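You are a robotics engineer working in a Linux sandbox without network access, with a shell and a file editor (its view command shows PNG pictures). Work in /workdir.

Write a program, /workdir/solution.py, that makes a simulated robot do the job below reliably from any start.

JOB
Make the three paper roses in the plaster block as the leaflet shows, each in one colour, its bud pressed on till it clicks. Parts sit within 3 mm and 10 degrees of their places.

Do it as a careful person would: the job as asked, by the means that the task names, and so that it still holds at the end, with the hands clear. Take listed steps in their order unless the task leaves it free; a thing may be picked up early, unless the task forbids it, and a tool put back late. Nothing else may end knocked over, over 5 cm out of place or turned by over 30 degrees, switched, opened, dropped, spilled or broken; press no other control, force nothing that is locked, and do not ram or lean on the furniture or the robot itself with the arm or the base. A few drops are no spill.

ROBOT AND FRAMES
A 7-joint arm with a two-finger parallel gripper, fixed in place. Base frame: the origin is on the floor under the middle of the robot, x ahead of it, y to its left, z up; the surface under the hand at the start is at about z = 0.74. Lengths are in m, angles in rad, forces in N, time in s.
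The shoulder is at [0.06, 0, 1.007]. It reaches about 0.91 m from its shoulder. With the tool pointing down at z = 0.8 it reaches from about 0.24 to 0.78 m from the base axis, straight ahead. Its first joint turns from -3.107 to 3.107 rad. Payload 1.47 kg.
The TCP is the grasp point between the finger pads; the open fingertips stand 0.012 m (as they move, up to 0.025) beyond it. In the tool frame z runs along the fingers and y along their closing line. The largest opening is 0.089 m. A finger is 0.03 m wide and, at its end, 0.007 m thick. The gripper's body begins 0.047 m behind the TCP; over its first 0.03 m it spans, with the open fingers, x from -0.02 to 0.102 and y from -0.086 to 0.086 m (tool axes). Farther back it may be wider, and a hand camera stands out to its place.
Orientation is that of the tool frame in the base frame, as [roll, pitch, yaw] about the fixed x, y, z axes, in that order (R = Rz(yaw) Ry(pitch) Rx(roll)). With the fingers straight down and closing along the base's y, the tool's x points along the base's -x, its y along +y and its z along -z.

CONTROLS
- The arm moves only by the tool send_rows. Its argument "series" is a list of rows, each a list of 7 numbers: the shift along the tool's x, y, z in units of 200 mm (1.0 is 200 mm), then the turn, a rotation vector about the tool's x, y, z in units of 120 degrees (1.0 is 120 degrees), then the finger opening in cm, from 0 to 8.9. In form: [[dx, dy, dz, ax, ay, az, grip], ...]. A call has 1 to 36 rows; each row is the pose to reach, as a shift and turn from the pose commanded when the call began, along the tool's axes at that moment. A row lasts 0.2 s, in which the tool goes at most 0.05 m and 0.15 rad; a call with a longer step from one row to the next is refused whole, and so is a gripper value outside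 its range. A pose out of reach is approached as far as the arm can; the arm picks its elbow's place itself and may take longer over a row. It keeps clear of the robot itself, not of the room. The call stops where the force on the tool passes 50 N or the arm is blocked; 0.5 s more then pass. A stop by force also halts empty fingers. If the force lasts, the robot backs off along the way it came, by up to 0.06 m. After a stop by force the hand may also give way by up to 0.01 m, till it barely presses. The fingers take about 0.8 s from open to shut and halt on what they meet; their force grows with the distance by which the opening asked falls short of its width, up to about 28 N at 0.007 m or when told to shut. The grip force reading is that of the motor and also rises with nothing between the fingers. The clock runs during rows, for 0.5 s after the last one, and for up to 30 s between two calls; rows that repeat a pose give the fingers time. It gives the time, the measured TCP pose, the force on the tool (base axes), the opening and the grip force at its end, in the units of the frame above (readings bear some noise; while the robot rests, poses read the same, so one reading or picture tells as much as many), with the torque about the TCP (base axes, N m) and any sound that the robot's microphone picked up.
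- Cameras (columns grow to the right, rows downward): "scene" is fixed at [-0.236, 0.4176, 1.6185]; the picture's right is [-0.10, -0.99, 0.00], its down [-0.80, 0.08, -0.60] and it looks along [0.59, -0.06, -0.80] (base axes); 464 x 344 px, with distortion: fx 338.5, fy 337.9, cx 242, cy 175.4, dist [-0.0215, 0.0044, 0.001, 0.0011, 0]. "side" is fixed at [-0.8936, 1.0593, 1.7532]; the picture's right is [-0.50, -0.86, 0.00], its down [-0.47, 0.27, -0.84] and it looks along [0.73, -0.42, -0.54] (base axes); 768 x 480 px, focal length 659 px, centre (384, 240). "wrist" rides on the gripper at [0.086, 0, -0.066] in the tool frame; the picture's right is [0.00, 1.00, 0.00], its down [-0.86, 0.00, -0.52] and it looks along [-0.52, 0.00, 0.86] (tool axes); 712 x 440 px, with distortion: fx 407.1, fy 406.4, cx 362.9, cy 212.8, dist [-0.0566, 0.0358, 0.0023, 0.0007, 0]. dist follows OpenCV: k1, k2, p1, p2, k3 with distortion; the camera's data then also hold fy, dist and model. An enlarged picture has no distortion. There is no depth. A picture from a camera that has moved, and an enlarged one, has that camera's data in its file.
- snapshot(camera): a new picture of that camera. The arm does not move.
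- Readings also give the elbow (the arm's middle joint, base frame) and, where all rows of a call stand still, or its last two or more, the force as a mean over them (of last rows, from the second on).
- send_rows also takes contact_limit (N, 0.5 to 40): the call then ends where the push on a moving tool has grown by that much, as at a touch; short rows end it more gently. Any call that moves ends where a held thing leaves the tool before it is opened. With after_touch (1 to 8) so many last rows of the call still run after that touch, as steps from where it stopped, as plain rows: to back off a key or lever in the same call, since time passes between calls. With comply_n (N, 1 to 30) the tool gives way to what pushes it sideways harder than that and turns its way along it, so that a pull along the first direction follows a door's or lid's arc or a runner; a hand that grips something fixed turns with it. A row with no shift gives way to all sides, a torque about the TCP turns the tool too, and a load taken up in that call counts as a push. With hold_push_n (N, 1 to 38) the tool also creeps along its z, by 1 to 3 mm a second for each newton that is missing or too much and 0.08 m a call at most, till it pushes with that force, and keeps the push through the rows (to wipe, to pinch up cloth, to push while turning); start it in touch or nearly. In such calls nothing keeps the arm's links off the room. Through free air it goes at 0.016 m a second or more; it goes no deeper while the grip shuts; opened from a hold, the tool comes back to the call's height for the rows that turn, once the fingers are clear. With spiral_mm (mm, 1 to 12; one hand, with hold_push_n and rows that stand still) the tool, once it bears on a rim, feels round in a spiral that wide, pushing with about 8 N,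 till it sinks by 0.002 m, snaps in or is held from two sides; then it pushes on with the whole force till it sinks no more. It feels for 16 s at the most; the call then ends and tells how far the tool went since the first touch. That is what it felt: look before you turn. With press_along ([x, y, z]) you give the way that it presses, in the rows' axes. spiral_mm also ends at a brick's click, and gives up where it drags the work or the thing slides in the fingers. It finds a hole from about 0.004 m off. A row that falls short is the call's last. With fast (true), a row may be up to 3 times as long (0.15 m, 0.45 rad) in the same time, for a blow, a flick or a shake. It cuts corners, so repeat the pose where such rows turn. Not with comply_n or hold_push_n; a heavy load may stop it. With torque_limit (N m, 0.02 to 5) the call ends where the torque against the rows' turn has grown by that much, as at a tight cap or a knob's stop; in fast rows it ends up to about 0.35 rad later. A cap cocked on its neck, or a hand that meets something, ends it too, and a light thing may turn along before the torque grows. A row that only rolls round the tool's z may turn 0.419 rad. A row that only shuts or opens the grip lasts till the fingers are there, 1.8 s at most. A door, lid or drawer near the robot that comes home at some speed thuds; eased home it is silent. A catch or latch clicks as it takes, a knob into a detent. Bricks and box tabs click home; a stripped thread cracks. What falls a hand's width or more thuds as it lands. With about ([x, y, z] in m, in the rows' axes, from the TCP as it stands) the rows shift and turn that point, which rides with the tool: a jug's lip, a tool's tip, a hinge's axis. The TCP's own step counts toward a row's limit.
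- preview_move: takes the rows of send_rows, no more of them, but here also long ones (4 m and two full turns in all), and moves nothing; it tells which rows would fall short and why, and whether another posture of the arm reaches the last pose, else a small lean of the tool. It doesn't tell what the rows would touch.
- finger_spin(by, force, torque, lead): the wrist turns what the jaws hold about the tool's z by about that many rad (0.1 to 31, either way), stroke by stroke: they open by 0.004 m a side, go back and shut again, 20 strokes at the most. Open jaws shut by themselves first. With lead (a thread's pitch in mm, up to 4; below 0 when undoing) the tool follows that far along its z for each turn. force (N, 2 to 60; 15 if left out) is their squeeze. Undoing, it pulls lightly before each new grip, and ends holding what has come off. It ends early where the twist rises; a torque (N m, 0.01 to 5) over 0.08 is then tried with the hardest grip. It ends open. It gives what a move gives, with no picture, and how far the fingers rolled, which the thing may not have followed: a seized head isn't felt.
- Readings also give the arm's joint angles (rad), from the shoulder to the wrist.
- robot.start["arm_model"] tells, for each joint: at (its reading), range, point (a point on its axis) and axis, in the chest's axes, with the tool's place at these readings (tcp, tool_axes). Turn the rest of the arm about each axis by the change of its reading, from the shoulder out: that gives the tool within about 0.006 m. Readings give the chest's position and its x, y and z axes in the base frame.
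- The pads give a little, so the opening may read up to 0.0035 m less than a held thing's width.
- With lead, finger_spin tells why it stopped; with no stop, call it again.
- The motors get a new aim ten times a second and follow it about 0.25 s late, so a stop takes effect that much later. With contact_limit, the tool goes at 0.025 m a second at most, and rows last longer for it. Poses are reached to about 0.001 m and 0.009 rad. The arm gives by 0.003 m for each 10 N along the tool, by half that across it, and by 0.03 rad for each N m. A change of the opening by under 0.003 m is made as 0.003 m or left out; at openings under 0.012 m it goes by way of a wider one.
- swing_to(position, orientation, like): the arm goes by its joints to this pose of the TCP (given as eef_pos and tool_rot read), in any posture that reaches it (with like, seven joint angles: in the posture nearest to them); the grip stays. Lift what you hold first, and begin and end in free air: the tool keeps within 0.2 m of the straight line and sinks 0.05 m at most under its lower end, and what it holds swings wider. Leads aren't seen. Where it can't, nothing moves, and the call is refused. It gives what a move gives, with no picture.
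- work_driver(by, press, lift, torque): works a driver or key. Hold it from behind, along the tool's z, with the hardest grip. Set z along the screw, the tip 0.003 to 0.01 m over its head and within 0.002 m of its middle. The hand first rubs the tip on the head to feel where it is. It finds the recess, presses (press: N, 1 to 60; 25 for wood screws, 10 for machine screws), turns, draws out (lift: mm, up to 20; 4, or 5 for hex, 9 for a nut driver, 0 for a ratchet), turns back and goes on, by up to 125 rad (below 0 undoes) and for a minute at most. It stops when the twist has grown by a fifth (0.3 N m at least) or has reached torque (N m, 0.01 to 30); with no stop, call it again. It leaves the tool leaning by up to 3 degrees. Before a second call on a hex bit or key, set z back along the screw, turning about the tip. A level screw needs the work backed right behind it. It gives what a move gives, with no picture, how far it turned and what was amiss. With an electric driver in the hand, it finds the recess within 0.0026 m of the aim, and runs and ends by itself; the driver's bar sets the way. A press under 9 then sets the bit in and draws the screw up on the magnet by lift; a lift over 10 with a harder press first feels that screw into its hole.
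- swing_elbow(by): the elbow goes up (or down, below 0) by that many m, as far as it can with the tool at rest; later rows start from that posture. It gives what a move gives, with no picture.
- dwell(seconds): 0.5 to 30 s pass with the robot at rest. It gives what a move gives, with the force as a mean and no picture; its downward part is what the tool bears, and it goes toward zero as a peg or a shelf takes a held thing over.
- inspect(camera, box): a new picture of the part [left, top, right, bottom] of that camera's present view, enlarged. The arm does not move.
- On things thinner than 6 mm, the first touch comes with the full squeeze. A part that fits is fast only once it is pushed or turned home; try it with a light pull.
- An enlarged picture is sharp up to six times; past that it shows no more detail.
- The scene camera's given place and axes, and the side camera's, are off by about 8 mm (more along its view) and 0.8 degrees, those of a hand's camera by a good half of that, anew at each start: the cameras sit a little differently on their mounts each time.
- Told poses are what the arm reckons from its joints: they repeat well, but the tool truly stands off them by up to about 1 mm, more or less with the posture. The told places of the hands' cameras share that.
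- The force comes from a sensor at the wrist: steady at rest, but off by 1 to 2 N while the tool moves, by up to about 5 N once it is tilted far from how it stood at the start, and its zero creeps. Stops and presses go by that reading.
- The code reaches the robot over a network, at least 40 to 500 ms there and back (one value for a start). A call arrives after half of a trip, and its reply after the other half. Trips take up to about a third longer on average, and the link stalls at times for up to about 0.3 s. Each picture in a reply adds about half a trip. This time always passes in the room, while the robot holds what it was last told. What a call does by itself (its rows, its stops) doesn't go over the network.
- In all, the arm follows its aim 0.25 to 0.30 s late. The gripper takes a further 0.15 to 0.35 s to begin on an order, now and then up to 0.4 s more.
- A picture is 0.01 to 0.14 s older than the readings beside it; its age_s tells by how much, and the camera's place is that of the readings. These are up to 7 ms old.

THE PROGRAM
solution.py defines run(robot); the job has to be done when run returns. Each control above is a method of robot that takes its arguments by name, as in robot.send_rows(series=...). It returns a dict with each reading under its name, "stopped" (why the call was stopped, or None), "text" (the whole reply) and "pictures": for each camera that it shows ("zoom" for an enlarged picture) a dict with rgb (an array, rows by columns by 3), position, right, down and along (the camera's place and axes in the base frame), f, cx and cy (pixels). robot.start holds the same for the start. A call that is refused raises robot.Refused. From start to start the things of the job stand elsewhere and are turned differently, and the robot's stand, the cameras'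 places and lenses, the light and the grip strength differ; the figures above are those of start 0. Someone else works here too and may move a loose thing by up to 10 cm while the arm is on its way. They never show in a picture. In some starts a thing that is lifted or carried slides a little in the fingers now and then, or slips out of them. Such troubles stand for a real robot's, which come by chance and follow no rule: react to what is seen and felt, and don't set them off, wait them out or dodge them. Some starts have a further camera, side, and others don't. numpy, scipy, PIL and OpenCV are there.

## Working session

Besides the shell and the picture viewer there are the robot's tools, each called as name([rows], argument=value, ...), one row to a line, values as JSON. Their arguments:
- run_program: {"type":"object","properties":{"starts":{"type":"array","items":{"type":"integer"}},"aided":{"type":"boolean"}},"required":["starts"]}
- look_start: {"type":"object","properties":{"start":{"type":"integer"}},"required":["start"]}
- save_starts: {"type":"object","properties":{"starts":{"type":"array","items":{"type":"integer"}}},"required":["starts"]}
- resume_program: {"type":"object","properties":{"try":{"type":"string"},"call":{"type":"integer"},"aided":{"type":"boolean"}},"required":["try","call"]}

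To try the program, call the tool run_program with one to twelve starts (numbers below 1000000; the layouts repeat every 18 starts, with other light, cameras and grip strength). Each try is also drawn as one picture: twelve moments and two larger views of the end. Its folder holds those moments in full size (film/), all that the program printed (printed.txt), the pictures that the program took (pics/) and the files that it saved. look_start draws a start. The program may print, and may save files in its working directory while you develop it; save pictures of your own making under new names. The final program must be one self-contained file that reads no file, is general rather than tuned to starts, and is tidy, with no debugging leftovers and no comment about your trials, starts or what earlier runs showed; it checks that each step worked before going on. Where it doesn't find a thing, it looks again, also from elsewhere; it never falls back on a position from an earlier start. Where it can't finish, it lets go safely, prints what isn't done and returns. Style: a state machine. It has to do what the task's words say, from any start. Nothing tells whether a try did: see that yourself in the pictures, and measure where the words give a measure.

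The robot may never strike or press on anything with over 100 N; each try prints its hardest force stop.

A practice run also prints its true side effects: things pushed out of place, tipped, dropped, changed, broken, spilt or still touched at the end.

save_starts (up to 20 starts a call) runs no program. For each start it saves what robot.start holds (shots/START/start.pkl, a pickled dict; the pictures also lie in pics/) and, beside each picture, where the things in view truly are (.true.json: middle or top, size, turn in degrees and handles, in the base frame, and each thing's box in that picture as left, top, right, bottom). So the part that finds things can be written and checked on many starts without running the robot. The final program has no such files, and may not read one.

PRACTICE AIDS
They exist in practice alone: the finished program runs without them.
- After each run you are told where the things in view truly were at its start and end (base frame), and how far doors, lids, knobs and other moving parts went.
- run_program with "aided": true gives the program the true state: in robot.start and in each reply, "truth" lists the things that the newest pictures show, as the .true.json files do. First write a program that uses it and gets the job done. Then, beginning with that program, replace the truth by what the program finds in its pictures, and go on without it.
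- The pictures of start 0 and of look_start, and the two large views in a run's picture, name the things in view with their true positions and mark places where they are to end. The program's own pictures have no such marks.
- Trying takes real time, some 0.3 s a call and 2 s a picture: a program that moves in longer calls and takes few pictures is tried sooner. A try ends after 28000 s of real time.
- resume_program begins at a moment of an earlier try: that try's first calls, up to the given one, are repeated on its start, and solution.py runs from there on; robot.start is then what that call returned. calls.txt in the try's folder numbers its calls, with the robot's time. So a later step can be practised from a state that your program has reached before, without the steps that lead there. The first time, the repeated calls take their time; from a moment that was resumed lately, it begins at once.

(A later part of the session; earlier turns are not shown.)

run_program(starts=[18,19,20,21,22,23,24,25,26,27,28,29])

```text
start 18: the program ran to its end; ended at 1058 s after 775 calls; force stops 0; side effects: none; picture: runs/030_start18/film.png
truly, at the start (base frame, m): plaster block middle [0.428, 0.411, 0.765], turned 25.0 degrees; rose stem middle [0.165, 0.719, 0.815], turned -40.0 degrees; green calyx middle [0.173, 0.588, 0.763], turned -40.0 degrees; red large petal ring middle [0.277, 0.501, 0.755], turned -171.0 degrees; red medium petal ring middle [0.487, 0.148, 0.756], turned -3.0 degrees; red small petal ring middle [0.086, 0.485, 0.756], turned -73.0 degrees; rose stem middle [0.303, 0.603, 0.815], turned -40.0 degrees; green calyx middle [0.181, 0.458, 0.763], turned -40.0 degrees; cream large petal ring middle [0.234, 0.661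, 0.767], turned -40.0 degrees; cream medium petal ring middle [0.391, 0.123, 0.753], turned 112.0 degrees; cream small petal ring middle [0.59, 0.354, 0.756], turned -141.0 degrees; rose stem middle [0.576, 0.294, 0.815], turned -46.0 degrees; green calyx middle [0.7, 0.165, 0.763], turned -46.0 degrees; pink large petal ring middle [0.624, 0.211, 0.757], turned 129.0 degrees; pink medium petal ring middle [0.032, 0.591, 0.756], turned 52.0 degrees; pink small petal ring middle [0.639, 0.043, 0.756], turned 101.0 degrees
truly, at the end (base frame, m): plaster block middle [0.428, 0.411, 0.765], turned 25.0 degrees; rose stem middle [0.428, 0.412, 0.824], turned 24.0 degrees; green calyx middle [0.427, 0.412, 0.868], turned 84.0 degrees; red large petal ring middle [0.355, 0.378, 0.877], turned 114.0 degrees; red medium petal ring middle [0.355, 0.379, 0.883], turned 24.0 degrees; red small petal ring middle [0.355, 0.379, 0.888], turned -68.0 degrees; rose stem middle [0.501, 0.445, 0.824], turned 25.0 degrees; green calyx middle [0.354, 0.378, 0.868], turned 85.0 degrees; cream large petal ring middle [0.428, 0.412, 0.877], turned -66.0 degrees; cream medium petal ring middle [0.428, 0.412, 0.883], turned 144.0 degrees; cream small petal ring middle [0.428, 0.413, 0.888], turned -126.0 degrees; rose stem middle [0.355, 0.378, 0.824], turned 25.0 degrees; green calyx middle [0.502, 0.445, 0.868], turned -35.0 degrees; pink large petal ring middle [0.502, 0.445, 0.877], turned 174.0 degrees; pink medium petal ring middle [0.501, 0.445, 0.883], turned 145.0 degrees; pink small petal ring middle [0.502, 0.444, 0.888], turned 114.0 degrees
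SETBACK 14:grasp small ring call 496: the part is no longer where it was
The three roses are made.
END left 0 calls 770 pictures 214 t 1058 real 1724 cpu 84

start 19: the program ran to its end; ended at 1220 s after 827 calls; force stops 0; side effects: none; picture: runs/030_start19/film.png
truly, at the start (base frame, m): plaster block middle [0.421, 0.383, 0.765], turned 83.0 degrees; rose stem middle [0.171, 0.723, 0.815], turned -38.0 degrees; green calyx middle [0.183, 0.592, 0.763], turned -38.0 degrees; red large petal ring middle [0.226, 0.532, 0.756], turned 140.0 degrees; red medium petal ring middle [0.571, 0.201, 0.756], turned -61.0 degrees; red small petal ring middle [0.161, 0.406, 0.751], turned -116.0 degrees; rose stem middle [0.312, 0.612, 0.815], turned -38.0 degrees; green calyx middle [0.195, 0.462, 0.763], turned -38.0 degrees; cream large petal ring middle [0.242, 0.667, 0.767], turned -38.0 degrees; cream medium petal ring middle [0.674, 0.294, 0.756], turned 150.0 degrees; cream small petal ring middle [0.38, 0.161, 0.752], turned 153.0 degrees; rose stem middle [0.612, 0.289, 0.815], turned -51.0 degrees; green calyx middle [0.726, 0.15, 0.763], turned -51.0 degrees; pink large petal ring middle [0.591, 0.049, 0.757], turned 165.0 degrees; pink medium petal ring middle [0.129, 0.495, 0.757], turned -164.0 degrees; pink small petal ring middle [0.507, 0.015, 0.751], turned 97.0 degrees
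truly, at the end (base frame, m): plaster block middle [0.421, 0.383, 0.765], turned 83.0 degrees; rose stem middle [0.411, 0.304, 0.824], turned -96.0 degrees; green calyx middle [0.422, 0.383, 0.868], turned -36.0 degrees; red large petal ring middle [0.43, 0.464, 0.877], turned 173.0 degrees; red medium petal ring middle [0.43, 0.464, 0.883], turned -97.0 degrees; red small petal ring middle [0.43, 0.463, 0.888], turned 173.0 degrees; rose stem middle [0.421, 0.383, 0.824], turned -96.0 degrees; green calyx middle [0.431, 0.463, 0.868], turned 23.0 degrees; cream large petal ring middle [0.422, 0.383, 0.877], turned -7.0 degrees; cream medium petal ring middle [0.422, 0.382, 0.883], turned 83.0 degrees; cream small petal ring middle [0.422, 0.383, 0.888], turned -127.0 degrees; rose stem middle [0.431, 0.463, 0.824], turned -97.0 degrees; green calyx middle [0.411, 0.305, 0.868], turned 23.0 degrees; pink large petal ring middle [0.412, 0.304, 0.877], turned 53.0 degrees; pink medium petal ring middle [0.412, 0.304, 0.883], turned 83.0 degrees; pink small petal ring middle [0.412, 0.304, 0.888], turned 175.0 degrees
SETBACK 17:grasp bud call 655: the part has slipped out
The three roses are made.
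END left 0 calls 826 pictures 232 t 1220 real 1812 cpu 97

start 20: the program ran to its end; ended at 1114 s after 709 calls; force stops 0; side effects: none; picture: runs/030_start20/film.png
truly, at the start (base frame, m): plaster block middle [0.486, -0.044, 0.765], turned 18.0 degrees; rose stem middle [0.543, 0.355, 0.815], turned -95.0 degrees; green calyx middle [0.44, 0.274, 0.763], turned -95.0 degrees; red large petal ring middle [0.409, 0.147, 0.755], turned 90.0 degrees; red medium petal ring middle [0.599, -0.282, 0.752], turned 169.0 degrees; red small petal ring middle [0.312, 0.397, 0.756], turned -34.0 degrees; rose stem middle [0.528, 0.176, 0.815], turned -95.0 degrees; green calyx middle [0.338, 0.192, 0.763], turned -95.0 degrees; cream large petal ring middle [0.535, 0.266, 0.767], turned -95.0 degrees; cream medium petal ring middle [0.297, -0.267, 0.756], turned -8.0 degrees; cream small petal ring middle [0.4, -0.325, 0.756], turned -162.0 degrees; rose stem middle [0.522, -0.218, 0.815], turned -80.0 degrees; green calyx middle [0.554, -0.395, 0.763], turned -80.0 degrees; pink large petal ring middle [0.402, -0.405, 0.755], turned -175.0 degrees; pink medium petal ring middle [0.283, 0.314, 0.752], turned -72.0 degrees; pink small petal ring middle [0.334, -0.353, 0.756], turned 145.0 degrees
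truly, at the end (base frame, m): plaster block middle [0.486, -0.044, 0.765], turned 18.0 degrees; rose stem middle [0.486, -0.044, 0.824], turned -161.0 degrees; green calyx middle [0.564, -0.019, 0.868], turned -161.0 degrees; red large petal ring middle [0.563, -0.019, 0.877], turned -12.0 degrees; red medium petal ring middle [0.564, -0.019, 0.883], turned -41.0 degrees; red small petal ring middle [0.564, -0.019, 0.888], turned -72.0 degrees; rose stem middle [0.41, -0.07, 0.824], turned -162.0 degrees; green calyx middle [0.486, -0.044, 0.868], turned -161.0 degrees; cream large petal ring middle [0.486, -0.044, 0.877], turned -71.0 degrees; cream medium petal ring middle [0.486, -0.044, 0.883], turned -101.0 degrees; cream small petal ring middle [0.486, -0.044, 0.888], turned 168.0 degrees; rose stem middle [0.563, -0.019, 0.824], turned -161.0 degrees; green calyx middle [0.41, -0.069, 0.868], turned -101.0 degrees; pink large petal ring middle [0.41, -0.069, 0.877], turned 169.0 degrees; pink medium petal ring middle [0.41, -0.07, 0.883], turned 79.0 degrees; pink small petal ring middle [0.41, -0.069, 0.888], turned 109.0 degrees
The three roses are made.
END left 0 calls 709 pictures 194 t 1114 real 1648 cpu 76

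start 21: the program ran to its end; ended at 1193 s after 723 calls; force stops 0; side effects: none; picture: runs/030_start21/film.png
truly, at the start (base frame, m): plaster block middle [0.438, 0.327, 0.765], turned 17.0 degrees; rose stem middle [0.199, 0.616, 0.815], turned -46.0 degrees; green calyx middle [0.193, 0.485, 0.763], turned -46.0 degrees; red large petal ring middle [0.07, 0.543, 0.755], turned 155.0 degrees; red medium petal ring middle [0.419, 0.082, 0.753], turned 32.0 degrees; red small petal ring middle [0.046, 0.437, 0.756], turned 84.0 degrees; rose stem middle [0.324, 0.486, 0.815], turned -46.0 degrees; green calyx middle [0.187, 0.355, 0.763], turned -46.0 degrees; cream large petal ring middle [0.261, 0.551, 0.767], turned -46.0 degrees; cream medium petal ring middle [0.507, 0.095, 0.756], turned 25.0 degrees; cream small petal ring middle [0.475, -0.007, 0.752], turned -9.0 degrees; rose stem middle [0.615, 0.244, 0.815], turned -54.0 degrees; green calyx middle [0.722, 0.098, 0.763], turned -54.0 degrees; pink large petal ring middle [0.542, 0.225, 0.755], turned -133.0 degrees; pink medium petal ring middle [0.119, 0.594, 0.756], turned -36.0 degrees; pink small petal ring middle [0.659, 0.135, 0.756], turned 104.0 degrees
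truly, at the end (base frame, m): plaster block middle [0.438, 0.327, 0.765], turned 17.0 degrees; rose stem middle [0.515, 0.35, 0.824], turned 17.0 degrees; green calyx middle [0.515, 0.349, 0.868], turned 77.0 degrees; red large petal ring middle [0.362, 0.304, 0.877], turned 167.0 degrees; red medium petal ring middle [0.362, 0.304, 0.883], turned 78.0 degrees; red small petal ring middle [0.362, 0.304, 0.888], turned 168.0 degrees; rose stem middle [0.437, 0.327, 0.824], turned 17.0 degrees; green calyx middle [0.362, 0.304, 0.868], turned 77.0 degrees; cream large petal ring middle [0.436, 0.327, 0.877], turned -74.0 degrees; cream medium petal ring middle [0.437, 0.328, 0.883], turned 17.0 degrees; cream small petal ring middle [0.436, 0.328, 0.888], turned -133.0 degrees; rose stem middle [0.362, 0.304, 0.824], turned 17.0 degrees; green calyx middle [0.437, 0.328, 0.868], turned -43.0 degrees; pink large petal ring middle [0.516, 0.349, 0.877], turned -133.0 degrees; pink medium petal ring middle [0.516, 0.35, 0.883], turned -163.0 degrees; pink small petal ring middle [0.516, 0.349, 0.888], turned 47.0 degrees
The three roses are made.
END left 0 calls 722 pictures 196 t 1192 real 1817 cpu 74

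start 22: the program ran to its end; ended at 1288 s after 913 calls; force stops 0; side effects: none; picture: runs/030_start22/film.png
truly, at the start (base frame, m): plaster block middle [0.517, 0.006, 0.765], turned -136.0 degrees; rose stem middle [0.526, 0.411, 0.815], turned -91.0 degrees; green calyx middle [0.43, 0.322, 0.763], turned -91.0 degrees; red large petal ring middle [0.305, 0.469, 0.754], turned 133.0 degrees; red medium petal ring middle [0.459, -0.356, 0.756], turned 5.0 degrees; red small petal ring middle [0.297, 0.3, 0.756], turned 115.0 degrees; rose stem middle [0.524, 0.231, 0.815], turned -91.0 degrees; green calyx middle [0.334, 0.233, 0.763], turned -91.0 degrees; cream large petal ring middle [0.525, 0.321, 0.767], turned -91.0 degrees; cream medium petal ring middle [0.379, -0.304, 0.756], turned -9.0 degrees; cream small petal ring middle [0.467, -0.419, 0.756], turned -97.0 degrees; rose stem middle [0.557, -0.226, 0.815], turned -91.0 degrees; green calyx middle [0.554, -0.405, 0.763], turned -91.0 degrees; pink large petal ring middle [0.468, -0.275, 0.755], turned 25.0 degrees; pink medium petal ring middle [0.416, 0.436, 0.756], turned 85.0 degrees; pink small petal ring middle [0.393, -0.386, 0.756], turned 157.0 degrees
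truly, at the end (base frame, m): plaster block middle [0.517, 0.006, 0.765], turned -136.0 degrees; rose stem middle [0.516, 0.005, 0.824], turned -136.0 degrees; green calyx middle [0.516, 0.005, 0.868], turned -135.0 degrees; red large petal ring middle [0.573, 0.063, 0.877], turned 135.0 degrees; red medium petal ring middle [0.574, 0.063, 0.883], turned -75.0 degrees; red small petal ring middle [0.574, 0.063, 0.888], turned 75.0 degrees; rose stem middle [0.574, 0.062, 0.824], turned -135.0 degrees; green calyx middle [0.573, 0.063, 0.868], turned -15.0 degrees; cream large petal ring middle [0.517, 0.005, 0.877], turned -46.0 degrees; cream medium petal ring middle [0.516, 0.005, 0.883], turned -75.0 degrees; cream small petal ring middle [0.516, 0.005, 0.888], turned 134.0 degrees; rose stem middle [0.46, -0.05, 0.824], turned -135.0 degrees; green calyx middle [0.46, -0.05, 0.868], turned -135.0 degrees; pink large petal ring middle [0.46, -0.05, 0.877], turned -166.0 degrees; pink medium petal ring middle [0.46, -0.05, 0.883], turned 45.0 degrees; pink small petal ring middle [0.46, -0.05, 0.888], turned 135.0 degrees
SETBACK 0:grasp stem call 60: stopped in row 6: the held thing left the tool; the commanded pose is now the measured one
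SETBACK 14:grasp small ring call 613: the part is no longer where it was
SETBACK 14:grasp small ring call 656: the part is no longer where it was
The three roses are made.
END left 0 calls 913 pictures 264 t 1288 real 1921 cpu 125

start 23: the program ran to its end; ended at 1028 s after 731 calls; force stops 0; side effects: none; picture: runs/030_start23/film.png
truly, at the start (base frame, m): plaster block middle [0.478, 0.08, 0.765], turned -155.0 degrees; rose stem middle [0.566, 0.47, 0.815], turned -92.0 degrees; green calyx middle [0.467, 0.384, 0.763], turned -92.0 degrees; red large petal ring middle [0.633, 0.464, 0.75], turned -103.0 degrees; red medium petal ring middle [0.436, -0.244, 0.756], turned -91.0 degrees; red small petal ring middle [0.414, 0.381, 0.756], turned -80.0 degrees; rose stem middle [0.558, 0.29, 0.815], turned -92.0 degrees; green calyx middle [0.368, 0.298, 0.763], turned -92.0 degrees; cream large petal ring middle [0.531, 0.386, 0.755], turned -2.0 degrees; cream medium petal ring middle [0.485, -0.409, 0.756], turned -117.0 degrees; cream small petal ring middle [0.473, -0.339, 0.756], turned 85.0 degrees; rose stem middle [0.567, -0.192, 0.815], turned -93.0 degrees; green calyx middle [0.558, -0.372, 0.763], turned -93.0 degrees; pink large petal ring middle [0.373, -0.24, 0.755], turned 86.0 degrees; pink medium petal ring middle [0.366, 0.453, 0.756], turned -71.0 degrees; pink small petal ring middle [0.304, -0.346, 0.751], turned -165.0 degrees
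truly, at the end (base frame, m): plaster block middle [0.478, 0.08, 0.765], turned -155.0 degrees; rose stem middle [0.479, 0.08, 0.824], turned -156.0 degrees; green calyx middle [0.48, 0.08, 0.868], turned 85.0 degrees; red large petal ring middle [0.552, 0.114, 0.877], turned 54.0 degrees; red medium petal ring middle [0.551, 0.113, 0.883], turned 145.0 degrees; red small petal ring middle [0.552, 0.114, 0.888], turned -66.0 degrees; rose stem middle [0.406, 0.047, 0.824], turned -155.0 degrees; green calyx middle [0.552, 0.114, 0.868], turned -95.0 degrees; cream large petal ring middle [0.48, 0.079, 0.877], turned -66.0 degrees; cream medium petal ring middle [0.48, 0.08, 0.883], turned -155.0 degrees; cream small petal ring middle [0.48, 0.08, 0.888], turned 115.0 degrees; rose stem middle [0.552, 0.114, 0.824], turned -155.0 degrees; green calyx middle [0.407, 0.046, 0.868], turned -155.0 degrees; pink large petal ring middle [0.407, 0.047, 0.877], turned -5.0 degrees; pink medium petal ring middle [0.407, 0.047, 0.883], turned 145.0 degrees; pink small petal ring middle [0.407, 0.047, 0.888], turned -5.0 degrees
The three roses are made.
END left 0 calls 731 pictures 192 t 1028 real 1601 cpu 86

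start 24: the program ran to its end; ended at 1274 s after 819 calls; force stops 0; side effects: none; picture: runs/030_start24/film.png
truly, at the start (base frame, m): plaster block middle [0.495, -0.036, 0.765], turned 152.0 degrees; rose stem middle [0.548, 0.381, 0.815], turned -92.0 degrees; green calyx middle [0.45, 0.294, 0.763], turned -92.0 degrees; red large petal ring middle [0.604, 0.151, 0.752], turned 63.0 degrees; red medium petal ring middle [0.59, -0.272, 0.756], turned -17.0 degrees; red small petal ring middle [0.41, 0.235, 0.756], turned -18.0 degrees; rose stem middle [0.542, 0.201, 0.815], turned -92.0 degrees; green calyx middle [0.352, 0.207, 0.763], turned -92.0 degrees; cream large petal ring middle [0.545, 0.291, 0.767], turned -92.0 degrees; cream medium petal ring middle [0.366, -0.25, 0.756], turned 172.0 degrees; cream small petal ring middle [0.481, -0.327, 0.756], turned -146.0 degrees; rose stem middle [0.545, -0.19, 0.815], turned -89.0 degrees; green calyx middle [0.548, -0.37, 0.763], turned -89.0 degrees; pink large petal ring middle [0.355, -0.342, 0.755], turned 53.0 degrees; pink medium petal ring middle [0.391, 0.31, 0.756], turned -8.0 degrees; pink small petal ring middle [0.513, -0.443, 0.752], turned -179.0 degrees
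truly, at the end (base frame, m): plaster block middle [0.495, -0.036, 0.765], turned 152.0 degrees; rose stem middle [0.424, 0.0, 0.824], turned -28.0 degrees; green calyx middle [0.566, -0.073, 0.868], turned 152.0 degrees; red large petal ring middle [0.424, 0.0, 0.877], turned -58.0 degrees; red medium petal ring middle [0.424, 0.0, 0.883], turned -148.0 degrees; red small petal ring middle [0.424, 0.0, 0.888], turned -58.0 degrees; rose stem middle [0.566, -0.074, 0.824], turned -28.0 degrees; green calyx middle [0.494, -0.037, 0.868], turned -27.0 degrees; cream large petal ring middle [0.494, -0.037, 0.877], turned -117.0 degrees; cream medium petal ring middle [0.494, -0.037, 0.883], turned 33.0 degrees; cream small petal ring middle [0.494, -0.037, 0.888], turned -177.0 degrees; rose stem middle [0.495, -0.037, 0.824], turned -28.0 degrees; green calyx middle [0.424, -0.001, 0.868], turned -88.0 degrees; pink large petal ring middle [0.566, -0.073, 0.877], turned -117.0 degrees; pink medium petal ring middle [0.566, -0.073, 0.883], turned 33.0 degrees; pink small petal ring middle [0.566, -0.073, 0.888], turned 3.0 degrees
SETBACK 11:grasp medium ring call 418: the fingers did not close on the part
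The three roses are made.
END left 0 calls 819 pictures 221 t 1274 real 1928 cpu 81

start 25: the program ran to its end; ended at 1511 s after 834 calls; force stops 0; side effects: none; picture: runs/030_start25/film.png
truly, at the start (base frame, m): plaster block middle [0.365, 0.428, 0.765], turned -157.0 degrees; rose stem middle [0.143, 0.729, 0.815], turned -44.0 degrees; green calyx middle [0.142, 0.598, 0.763], turned -44.0 degrees; red large petal ring middle [0.218, 0.516, 0.758], turned 133.0 degrees; red medium petal ring middle [0.579, 0.166, 0.757], turned -61.0 degrees; red small petal ring middle [0.13, 0.39, 0.752], turned -80.0 degrees; rose stem middle [0.273, 0.604, 0.815], turned -44.0 degrees; green calyx middle [0.141, 0.467, 0.763], turned -44.0 degrees; cream large petal ring middle [0.208, 0.666, 0.767], turned -44.0 degrees; cream medium petal ring middle [0.448, 0.127, 0.756], turned 171.0 degrees; cream small petal ring middle [0.587, 0.369, 0.756], turned 143.0 degrees; rose stem middle [0.595, 0.304, 0.815], turned -41.0 degrees; green calyx middle [0.731, 0.186, 0.763], turned -41.0 degrees; pink large petal ring middle [0.532, 0.232, 0.767], turned -41.0 degrees; pink medium petal ring middle [0.153, 0.807, 0.753], turned 141.0 degrees; pink small petal ring middle [0.646, 0.079, 0.756], turned -33.0 degrees
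truly, at the end (base frame, m): plaster block middle [0.365, 0.428, 0.765], turned -157.0 degrees; rose stem middle [0.29, 0.397, 0.824], turned 24.0 degrees; green calyx middle [0.29, 0.398, 0.868], turned -96.0 degrees; red large petal ring middle [0.29, 0.398, 0.877], turned 53.0 degrees; red medium petal ring middle [0.29, 0.398, 0.883], turned -157.0 degrees; red small petal ring middle [0.29, 0.398, 0.888], turned -67.0 degrees; rose stem middle [0.439, 0.459, 0.824], turned 23.0 degrees; green calyx middle [0.365, 0.429, 0.868], turned -97.0 degrees; cream large petal ring middle [0.365, 0.429, 0.877], turned -67.0 degrees; cream medium petal ring middle [0.365, 0.429, 0.883], turned 83.0 degrees; cream small petal ring middle [0.365, 0.429, 0.888], turned 113.0 degrees; rose stem middle [0.365, 0.428, 0.824], turned 23.0 degrees; green calyx middle [0.44, 0.459, 0.868], turned -37.0 degrees; pink large petal ring middle [0.439, 0.459, 0.877], turned 53.0 degrees; pink medium petal ring middle [0.439, 0.459, 0.883], turned -156.0 degrees; pink small petal ring middle [0.439, 0.459, 0.888], turned -7.0 degrees
SETBACK 6:grasp large ring call 251: there is no free way
The three roses are made.
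END left 0 calls 834 pictures 227 t 1510 real 2035 cpu 90

start 26: the program ran to its end; ended at 1239 s after 723 calls; force stops 0; side effects: none; picture: runs/030_start26/film.png
truly, at the start (base frame, m): plaster block middle [0.491, -0.032, 0.765], turned -7.0 degrees; rose stem middle [0.531, 0.372, 0.815], turned -92.0 degrees; green calyx middle [0.433, 0.285, 0.763], turned -92.0 degrees; red large petal ring middle [0.469, 0.156, 0.755], turned -1.0 degrees; red medium petal ring middle [0.612, -0.467, 0.753], turned 95.0 degrees; red small petal ring middle [0.571, 0.145, 0.756], turned 105.0 degrees; rose stem middle [0.524, 0.192, 0.815], turned -92.0 degrees; green calyx middle [0.335, 0.199, 0.763], turned -92.0 degrees; cream large petal ring middle [0.528, 0.282, 0.767], turned -92.0 degrees; cream medium petal ring middle [0.482, -0.444, 0.756], turned -155.0 degrees; cream small petal ring middle [0.588, -0.306, 0.756], turned 52.0 degrees; rose stem middle [0.539, -0.282, 0.815], turned -87.0 degrees; green calyx middle [0.548, -0.462, 0.763], turned -87.0 degrees; pink large petal ring middle [0.337, -0.345, 0.755], turned 149.0 degrees; pink medium petal ring middle [0.361, 0.295, 0.756], turned 174.0 degrees; pink small petal ring middle [0.347, -0.504, 0.756], turned -21.0 degrees
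truly, at the end (base frame, m): plaster block middle [0.491, -0.032, 0.765], turned -7.0 degrees; rose stem middle [0.411, -0.022, 0.824], turned -7.0 degrees; green calyx middle [0.491, -0.031, 0.868], turned -127.0 degrees; red large petal ring middle [0.469, 0.156, 0.755], turned -1.0 degrees; red medium petal ring middle [0.612, -0.467, 0.753], turned 95.0 degrees; red small petal ring middle [0.571, 0.145, 0.756], turned 105.0 degrees; rose stem middle [0.571, -0.042, 0.825], turned -9.0 degrees; green calyx middle [0.595, -0.018, 0.797], turned -56.0 degrees; cream large petal ring middle [0.528, 0.282, 0.767], turned -92.0 degrees; cream medium petal ring middle [0.482, -0.444, 0.756], turned -155.0 degrees; cream small petal ring middle [0.588, -0.306, 0.756], turned 52.0 degrees; rose stem middle [0.491, -0.032, 0.824], turned -6.0 degrees; green calyx middle [0.412, -0.023, 0.868], turned -127.0 degrees; pink large petal ring middle [0.337, -0.345, 0.755], turned 149.0 degrees; pink medium petal ring middle [0.361, 0.295, 0.756], turned 174.0 degrees; pink small petal ring middle [0.347, -0.504, 0.756], turned -21.0 degrees
SETBACK 2:align stem call 137: the held thing left the tool; the commanded pose is now the measured one
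SETBACK 5:insert calyx call 428: the part has slipped out
SETBACK 5:verify calyx call 474: the part is not on its place
SETBACK 5:locate calyx call 507: the part is not to be seen
SETBACK 5:verify calyx call 545: the part is not on its place
SETBACK 5:locate calyx call 578: the part is not to be seen
SETBACK 5:verify calyx call 617: the part is not on its place
SETBACK 5:locate calyx call 650: the part is not to be seen
SETBACK 5:verify calyx call 688: the part is not on its place
SETBACK 5:locate calyx call 721: the part is not to be seen
Stopped because the part is not to be seen. Not done: calyx of the pink rose, large ring of the red rose, large ring of the cream rose, large ring of the pink rose, medium ring of the red rose, medium ring of the cream rose, medium ring of the pink rose, small ring of the red rose, small ring of the cream rose, small ring of the pink rose, bud of the red rose, bud of the cream rose, bud of the pink rose, check of the red rose, check of the cream rose, check of the pink rose.
END left 16 calls 722 pictures 268 t 1238 real 1587 cpu 156

start 27: the program ran to its end; ended at 1916 s after 1037 calls; force stops 0; side effects: none; picture: runs/030_start27/film.png
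truly, at the start (base frame, m): plaster block middle [0.465, 0.046, 0.765], turned -71.0 degrees; rose stem middle [0.542, 0.445, 0.815], turned -87.0 degrees; green calyx middle [0.452, 0.35, 0.763], turned -87.0 degrees; red large petal ring middle [0.461, 0.236, 0.756], turned -148.0 degrees; red medium petal ring middle [0.302, -0.246, 0.753], turned -22.0 degrees; red small petal ring middle [0.485, 0.502, 0.751], turned 20.0 degrees; rose stem middle [0.552, 0.265, 0.815], turned -87.0 degrees; green calyx middle [0.362, 0.255, 0.763], turned -87.0 degrees; cream large petal ring middle [0.547, 0.355, 0.767], turned -87.0 degrees; cream medium petal ring middle [0.406, -0.137, 0.756], turned 166.0 degrees; cream small petal ring middle [0.423, -0.262, 0.756], turned 52.0 degrees; rose stem middle [0.562, -0.181, 0.815], turned -96.0 degrees; green calyx middle [0.544, -0.36, 0.763], turned -96.0 degrees; pink large petal ring middle [0.489, -0.153, 0.756], turned -103.0 degrees; pink medium petal ring middle [0.388, 0.496, 0.752], turned -107.0 degrees; pink small petal ring middle [0.42, -0.351, 0.756], turned 140.0 degrees
truly, at the end (base frame, m): plaster block middle [0.465, 0.046, 0.765], turned -71.0 degrees; rose stem middle [0.491, -0.03, 0.824], turned -71.0 degrees; green calyx middle [0.491, -0.03, 0.868], turned 169.0 degrees; red large petal ring middle [0.439, 0.121, 0.877], turned 78.0 degrees; red medium petal ring middle [0.44, 0.12, 0.883], turned 169.0 degrees; red small petal ring middle [0.439, 0.121, 0.888], turned 138.0 degrees; rose stem middle [0.465, 0.047, 0.824], turned -71.0 degrees; green calyx middle [0.439, 0.121, 0.868], turned 49.0 degrees; cream large petal ring middle [0.464, 0.047, 0.877], turned -101.0 degrees; cream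 medium petal ring middle [0.465, 0.047, 0.883], turned -131.0 degrees; cream small petal ring middle [0.465, 0.047, 0.888], turned 18.0 degrees; rose stem middle [0.439, 0.121, 0.824], turned -71.0 degrees; green calyx middle [0.465, 0.047, 0.868], turned 169.0 degrees; pink large petal ring middle [0.491, -0.029, 0.877], turned -161.0 degrees; pink medium petal ring middle [0.491, -0.03, 0.883], turned 169.0 degrees; pink small petal ring middle [0.491, -0.03, 0.888], turned 138.0 degrees
SETBACK 16:grasp bud call 580: the fingers met something on the way to the part
SETBACK 16:grasp bud call 629: the fingers met something on the way to the part
SETBACK 16:locate bud call 682: the part is not to be seen
SETBACK 16:press bud call 741: the bud is not on its spike
SETBACK 16:grasp bud call 791: the fingers met something on the way to the part
The three roses are made.
END left 0 calls 1036 pictures 319 t 1915 real 2546 cpu 167

start 28: the program ran to its end; ended at 1332 s after 859 calls; force stops 0; side effects: none; picture: runs/030_start28/film.png
truly, at the start (base frame, m): plaster block middle [0.526, 0.109, 0.765], turned -111.0 degrees; rose stem middle [0.524, 0.497, 0.815], turned -89.0 degrees; green calyx middle [0.431, 0.405, 0.763], turned -89.0 degrees; red large petal ring middle [0.433, 0.315, 0.767], turned -89.0 degrees; red medium petal ring middle [0.457, -0.137, 0.759], turned 35.0 degrees; red small petal ring middle [0.284, 0.311, 0.756], turned -168.0 degrees; rose stem middle [0.528, 0.317, 0.815], turned -89.0 degrees; green calyx middle [0.338, 0.313, 0.763], turned -89.0 degrees; cream large petal ring middle [0.402, 0.491, 0.756], turned -122.0 degrees; cream medium petal ring middle [0.312, -0.318, 0.756], turned -114.0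 degrees; cream small petal ring middle [0.327, -0.106, 0.756], turned -90.0 degrees; rose stem middle [0.564, -0.141, 0.815], turned -99.0 degrees; green calyx middle [0.535, -0.319, 0.763], turned -99.0 degrees; pink large petal ring middle [0.459, -0.239, 0.756], turned -134.0 degrees; pink medium petal ring middle [0.274, 0.39, 0.753], turned 77.0 degrees; pink small petal ring middle [0.386, -0.343, 0.756], turned 40.0 degrees
truly, at the end (base frame, m): plaster block middle [0.526, 0.108, 0.765], turned -111.0 degrees; rose stem middle [0.555, 0.183, 0.824], turned -111.0 degrees; green calyx middle [0.526, 0.109, 0.868], turned -51.0 degrees; red large petal ring middle [0.554, 0.184, 0.877], turned 38.0 degrees; red medium petal ring middle [0.555, 0.184, 0.883], turned 129.0 degrees; red small petal ring middle [0.555, 0.184, 0.888], turned -81.0 degrees; rose stem middle [0.497, 0.034, 0.824], turned -111.0 degrees; green calyx middle [0.497, 0.034, 0.868], turned 9.0 degrees; cream large petal ring middle [0.526, 0.109, 0.877], turned -21.0 degrees; cream medium petal ring middle [0.526, 0.108, 0.883], turned -51.0 degrees; cream small petal ring middle [0.526, 0.109, 0.888], turned -82.0 degrees; rose stem middle [0.526, 0.109, 0.824], turned -111.0 degrees; green calyx middle [0.555, 0.184, 0.868], turned -51.0 degrees; pink large petal ring middle [0.497, 0.034, 0.877], turned -142.0 degrees; pink medium petal ring middle [0.496, 0.034, 0.883], turned 9.0 degrees; pink small petal ring middle [0.386, -0.343, 0.756], turned 40.0 degrees
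SETBACK 14:grasp small ring call 490: the part is no longer where it was
SETBACK 14:grasp small ring call 531: the part is no longer where it was
SETBACK 14:grasp small ring call 578: the part is no longer where it was
SETBACK 14:grasp small ring call 627: the part is no longer where it was
SETBACK 14:locate small ring call 669: the part is not to be seen
SETBACK 14:grasp small ring call 716: the part is no longer where it was
SETBACK 14:grasp small ring call 765: the part is no longer where it was
SETBACK 14:grasp small ring call 811: the part is no longer where it was
SETBACK 14:grasp small ring call 858: the part is no longer where it was
Stopped because the part is no longer where it was. Not done: small ring of the pink rose, bud of the red rose, bud of the cream rose, bud of the pink rose, check of the red rose, check of the cream rose, check of the pink rose.
END left 7 calls 859 pictures 308 t 1332 real 1792 cpu 137

start 29: the program ran to its end; ended at 1010 s after 718 calls; force stops 0; side effects: none; picture: runs/030_start29/film.png
truly, at the start (base frame, m): plaster block middle [0.464, 0.374, 0.765], turned 69.0 degrees; rose stem middle [0.228, 0.694, 0.815], turned -47.0 degrees; green calyx middle [0.22, 0.563, 0.763], turned -47.0 degrees; red large petal ring middle [0.303, 0.513, 0.756], turned 88.0 degrees; red medium petal ring middle [0.607, 0.074, 0.756], turned -39.0 degrees; red small petal ring middle [0.277, 0.698, 0.756], turned 33.0 degrees; rose stem middle [0.351, 0.563, 0.815], turned -47.0 degrees; green calyx middle [0.213, 0.432, 0.763], turned -47.0 degrees; cream large petal ring middle [0.289, 0.628, 0.767], turned -47.0 degrees; cream medium petal ring middle [0.723, 0.032, 0.756], turned 135.0 degrees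; cream small petal ring middle [0.468, 0.09, 0.756], turned 9.0 degrees; rose stem middle [0.626, 0.248, 0.815], turned -46.0 degrees; green calyx middle [0.752, 0.118, 0.763], turned -46.0 degrees; pink large petal ring middle [0.512, 0.193, 0.755], turned 11.0 degrees; pink medium petal ring middle [0.061, 0.62, 0.751], turned 124.0 degrees; pink small petal ring middle [0.546, 0.102, 0.756], turned -150.0 degrees
truly, at the end (base frame, m): plaster block middle [0.464, 0.374, 0.765], turned 69.0 degrees; rose stem middle [0.437, 0.299, 0.824], turned -111.0 degrees; green calyx middle [0.492, 0.448, 0.868], turned -50.0 degrees; red large petal ring middle [0.492, 0.448, 0.877], turned 159.0 degrees; red medium petal ring middle [0.492, 0.448, 0.883], turned -110.0 degrees; red small petal ring middle [0.492, 0.448, 0.888], turned -21.0 degrees; rose stem middle [0.492, 0.448, 0.824], turned -110.0 degrees; green calyx middle [0.464, 0.374, 0.868], turned 10.0 degrees; cream large petal ring middle [0.465, 0.375, 0.877], turned -81.0 degrees; cream medium petal ring middle [0.464, 0.375, 0.883], turned 130.0 degrees; cream small petal ring middle [0.465, 0.374, 0.888], turned -21.0 degrees; rose stem middle [0.465, 0.374, 0.824], turned -110.0 degrees; green calyx middle [0.437, 0.298, 0.868], turned -170.0 degrees; pink large petal ring middle [0.437, 0.298, 0.877], turned 99.0 degrees; pink medium petal ring middle [0.437, 0.298, 0.883], turned 10.0 degrees; pink small petal ring middle [0.437, 0.299, 0.888], turned -80.0 degrees
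The three roses are made.
END left 0 calls 718 pictures 196 t 1010 real 1660 cpu 83
```

```bash
cd /workdir && wc -l src/*.py && ls
```

```text
  311 src/a_core.py
  186 src/a_eye.py
  174 src/b_shapes.py
   29 src/c_parts.py
  173 src/d_fit.py
  185 src/e_survey.py
  168 src/f_bench.py
  125 src/g_motion.py
  146 src/h_grasp.py
  507 src/i_job.py
 2004 total
ba0.py
ba1.py
build.sh
ck.py
dev.py
dev_collect.py
dev_run.py
ed.py
fits.pkl
he2.npy
inj.py
kin.py
lg.sh
lib.py
lib_probe.py
log.txt
look.py
mk.sh
mont.py
off.py
pics
poses_C.npy
poses_L.npy
poses_M.npy
poses_S.npy
runs
sg.py
shape0.py
shape1.py
shape2.py
shape3.py
shape_C.npy
shape_L.npy
shape_M.npy
shape_S.npy
shots
solution.py
src
start0
sv.py
t_bud.py
t_bud2.py
t_bud3.py
t_cal.py
t_col.py
t_fit.py
t_fit2.py
t_g.py
t_h.py
t_k.py
t_leaf.py
t_leaf2.py
t_mos.py
t_n.py
t_s.py
t_show.py
t_st2.py
t_stem.py
t_sur.py
v
x1.py
```

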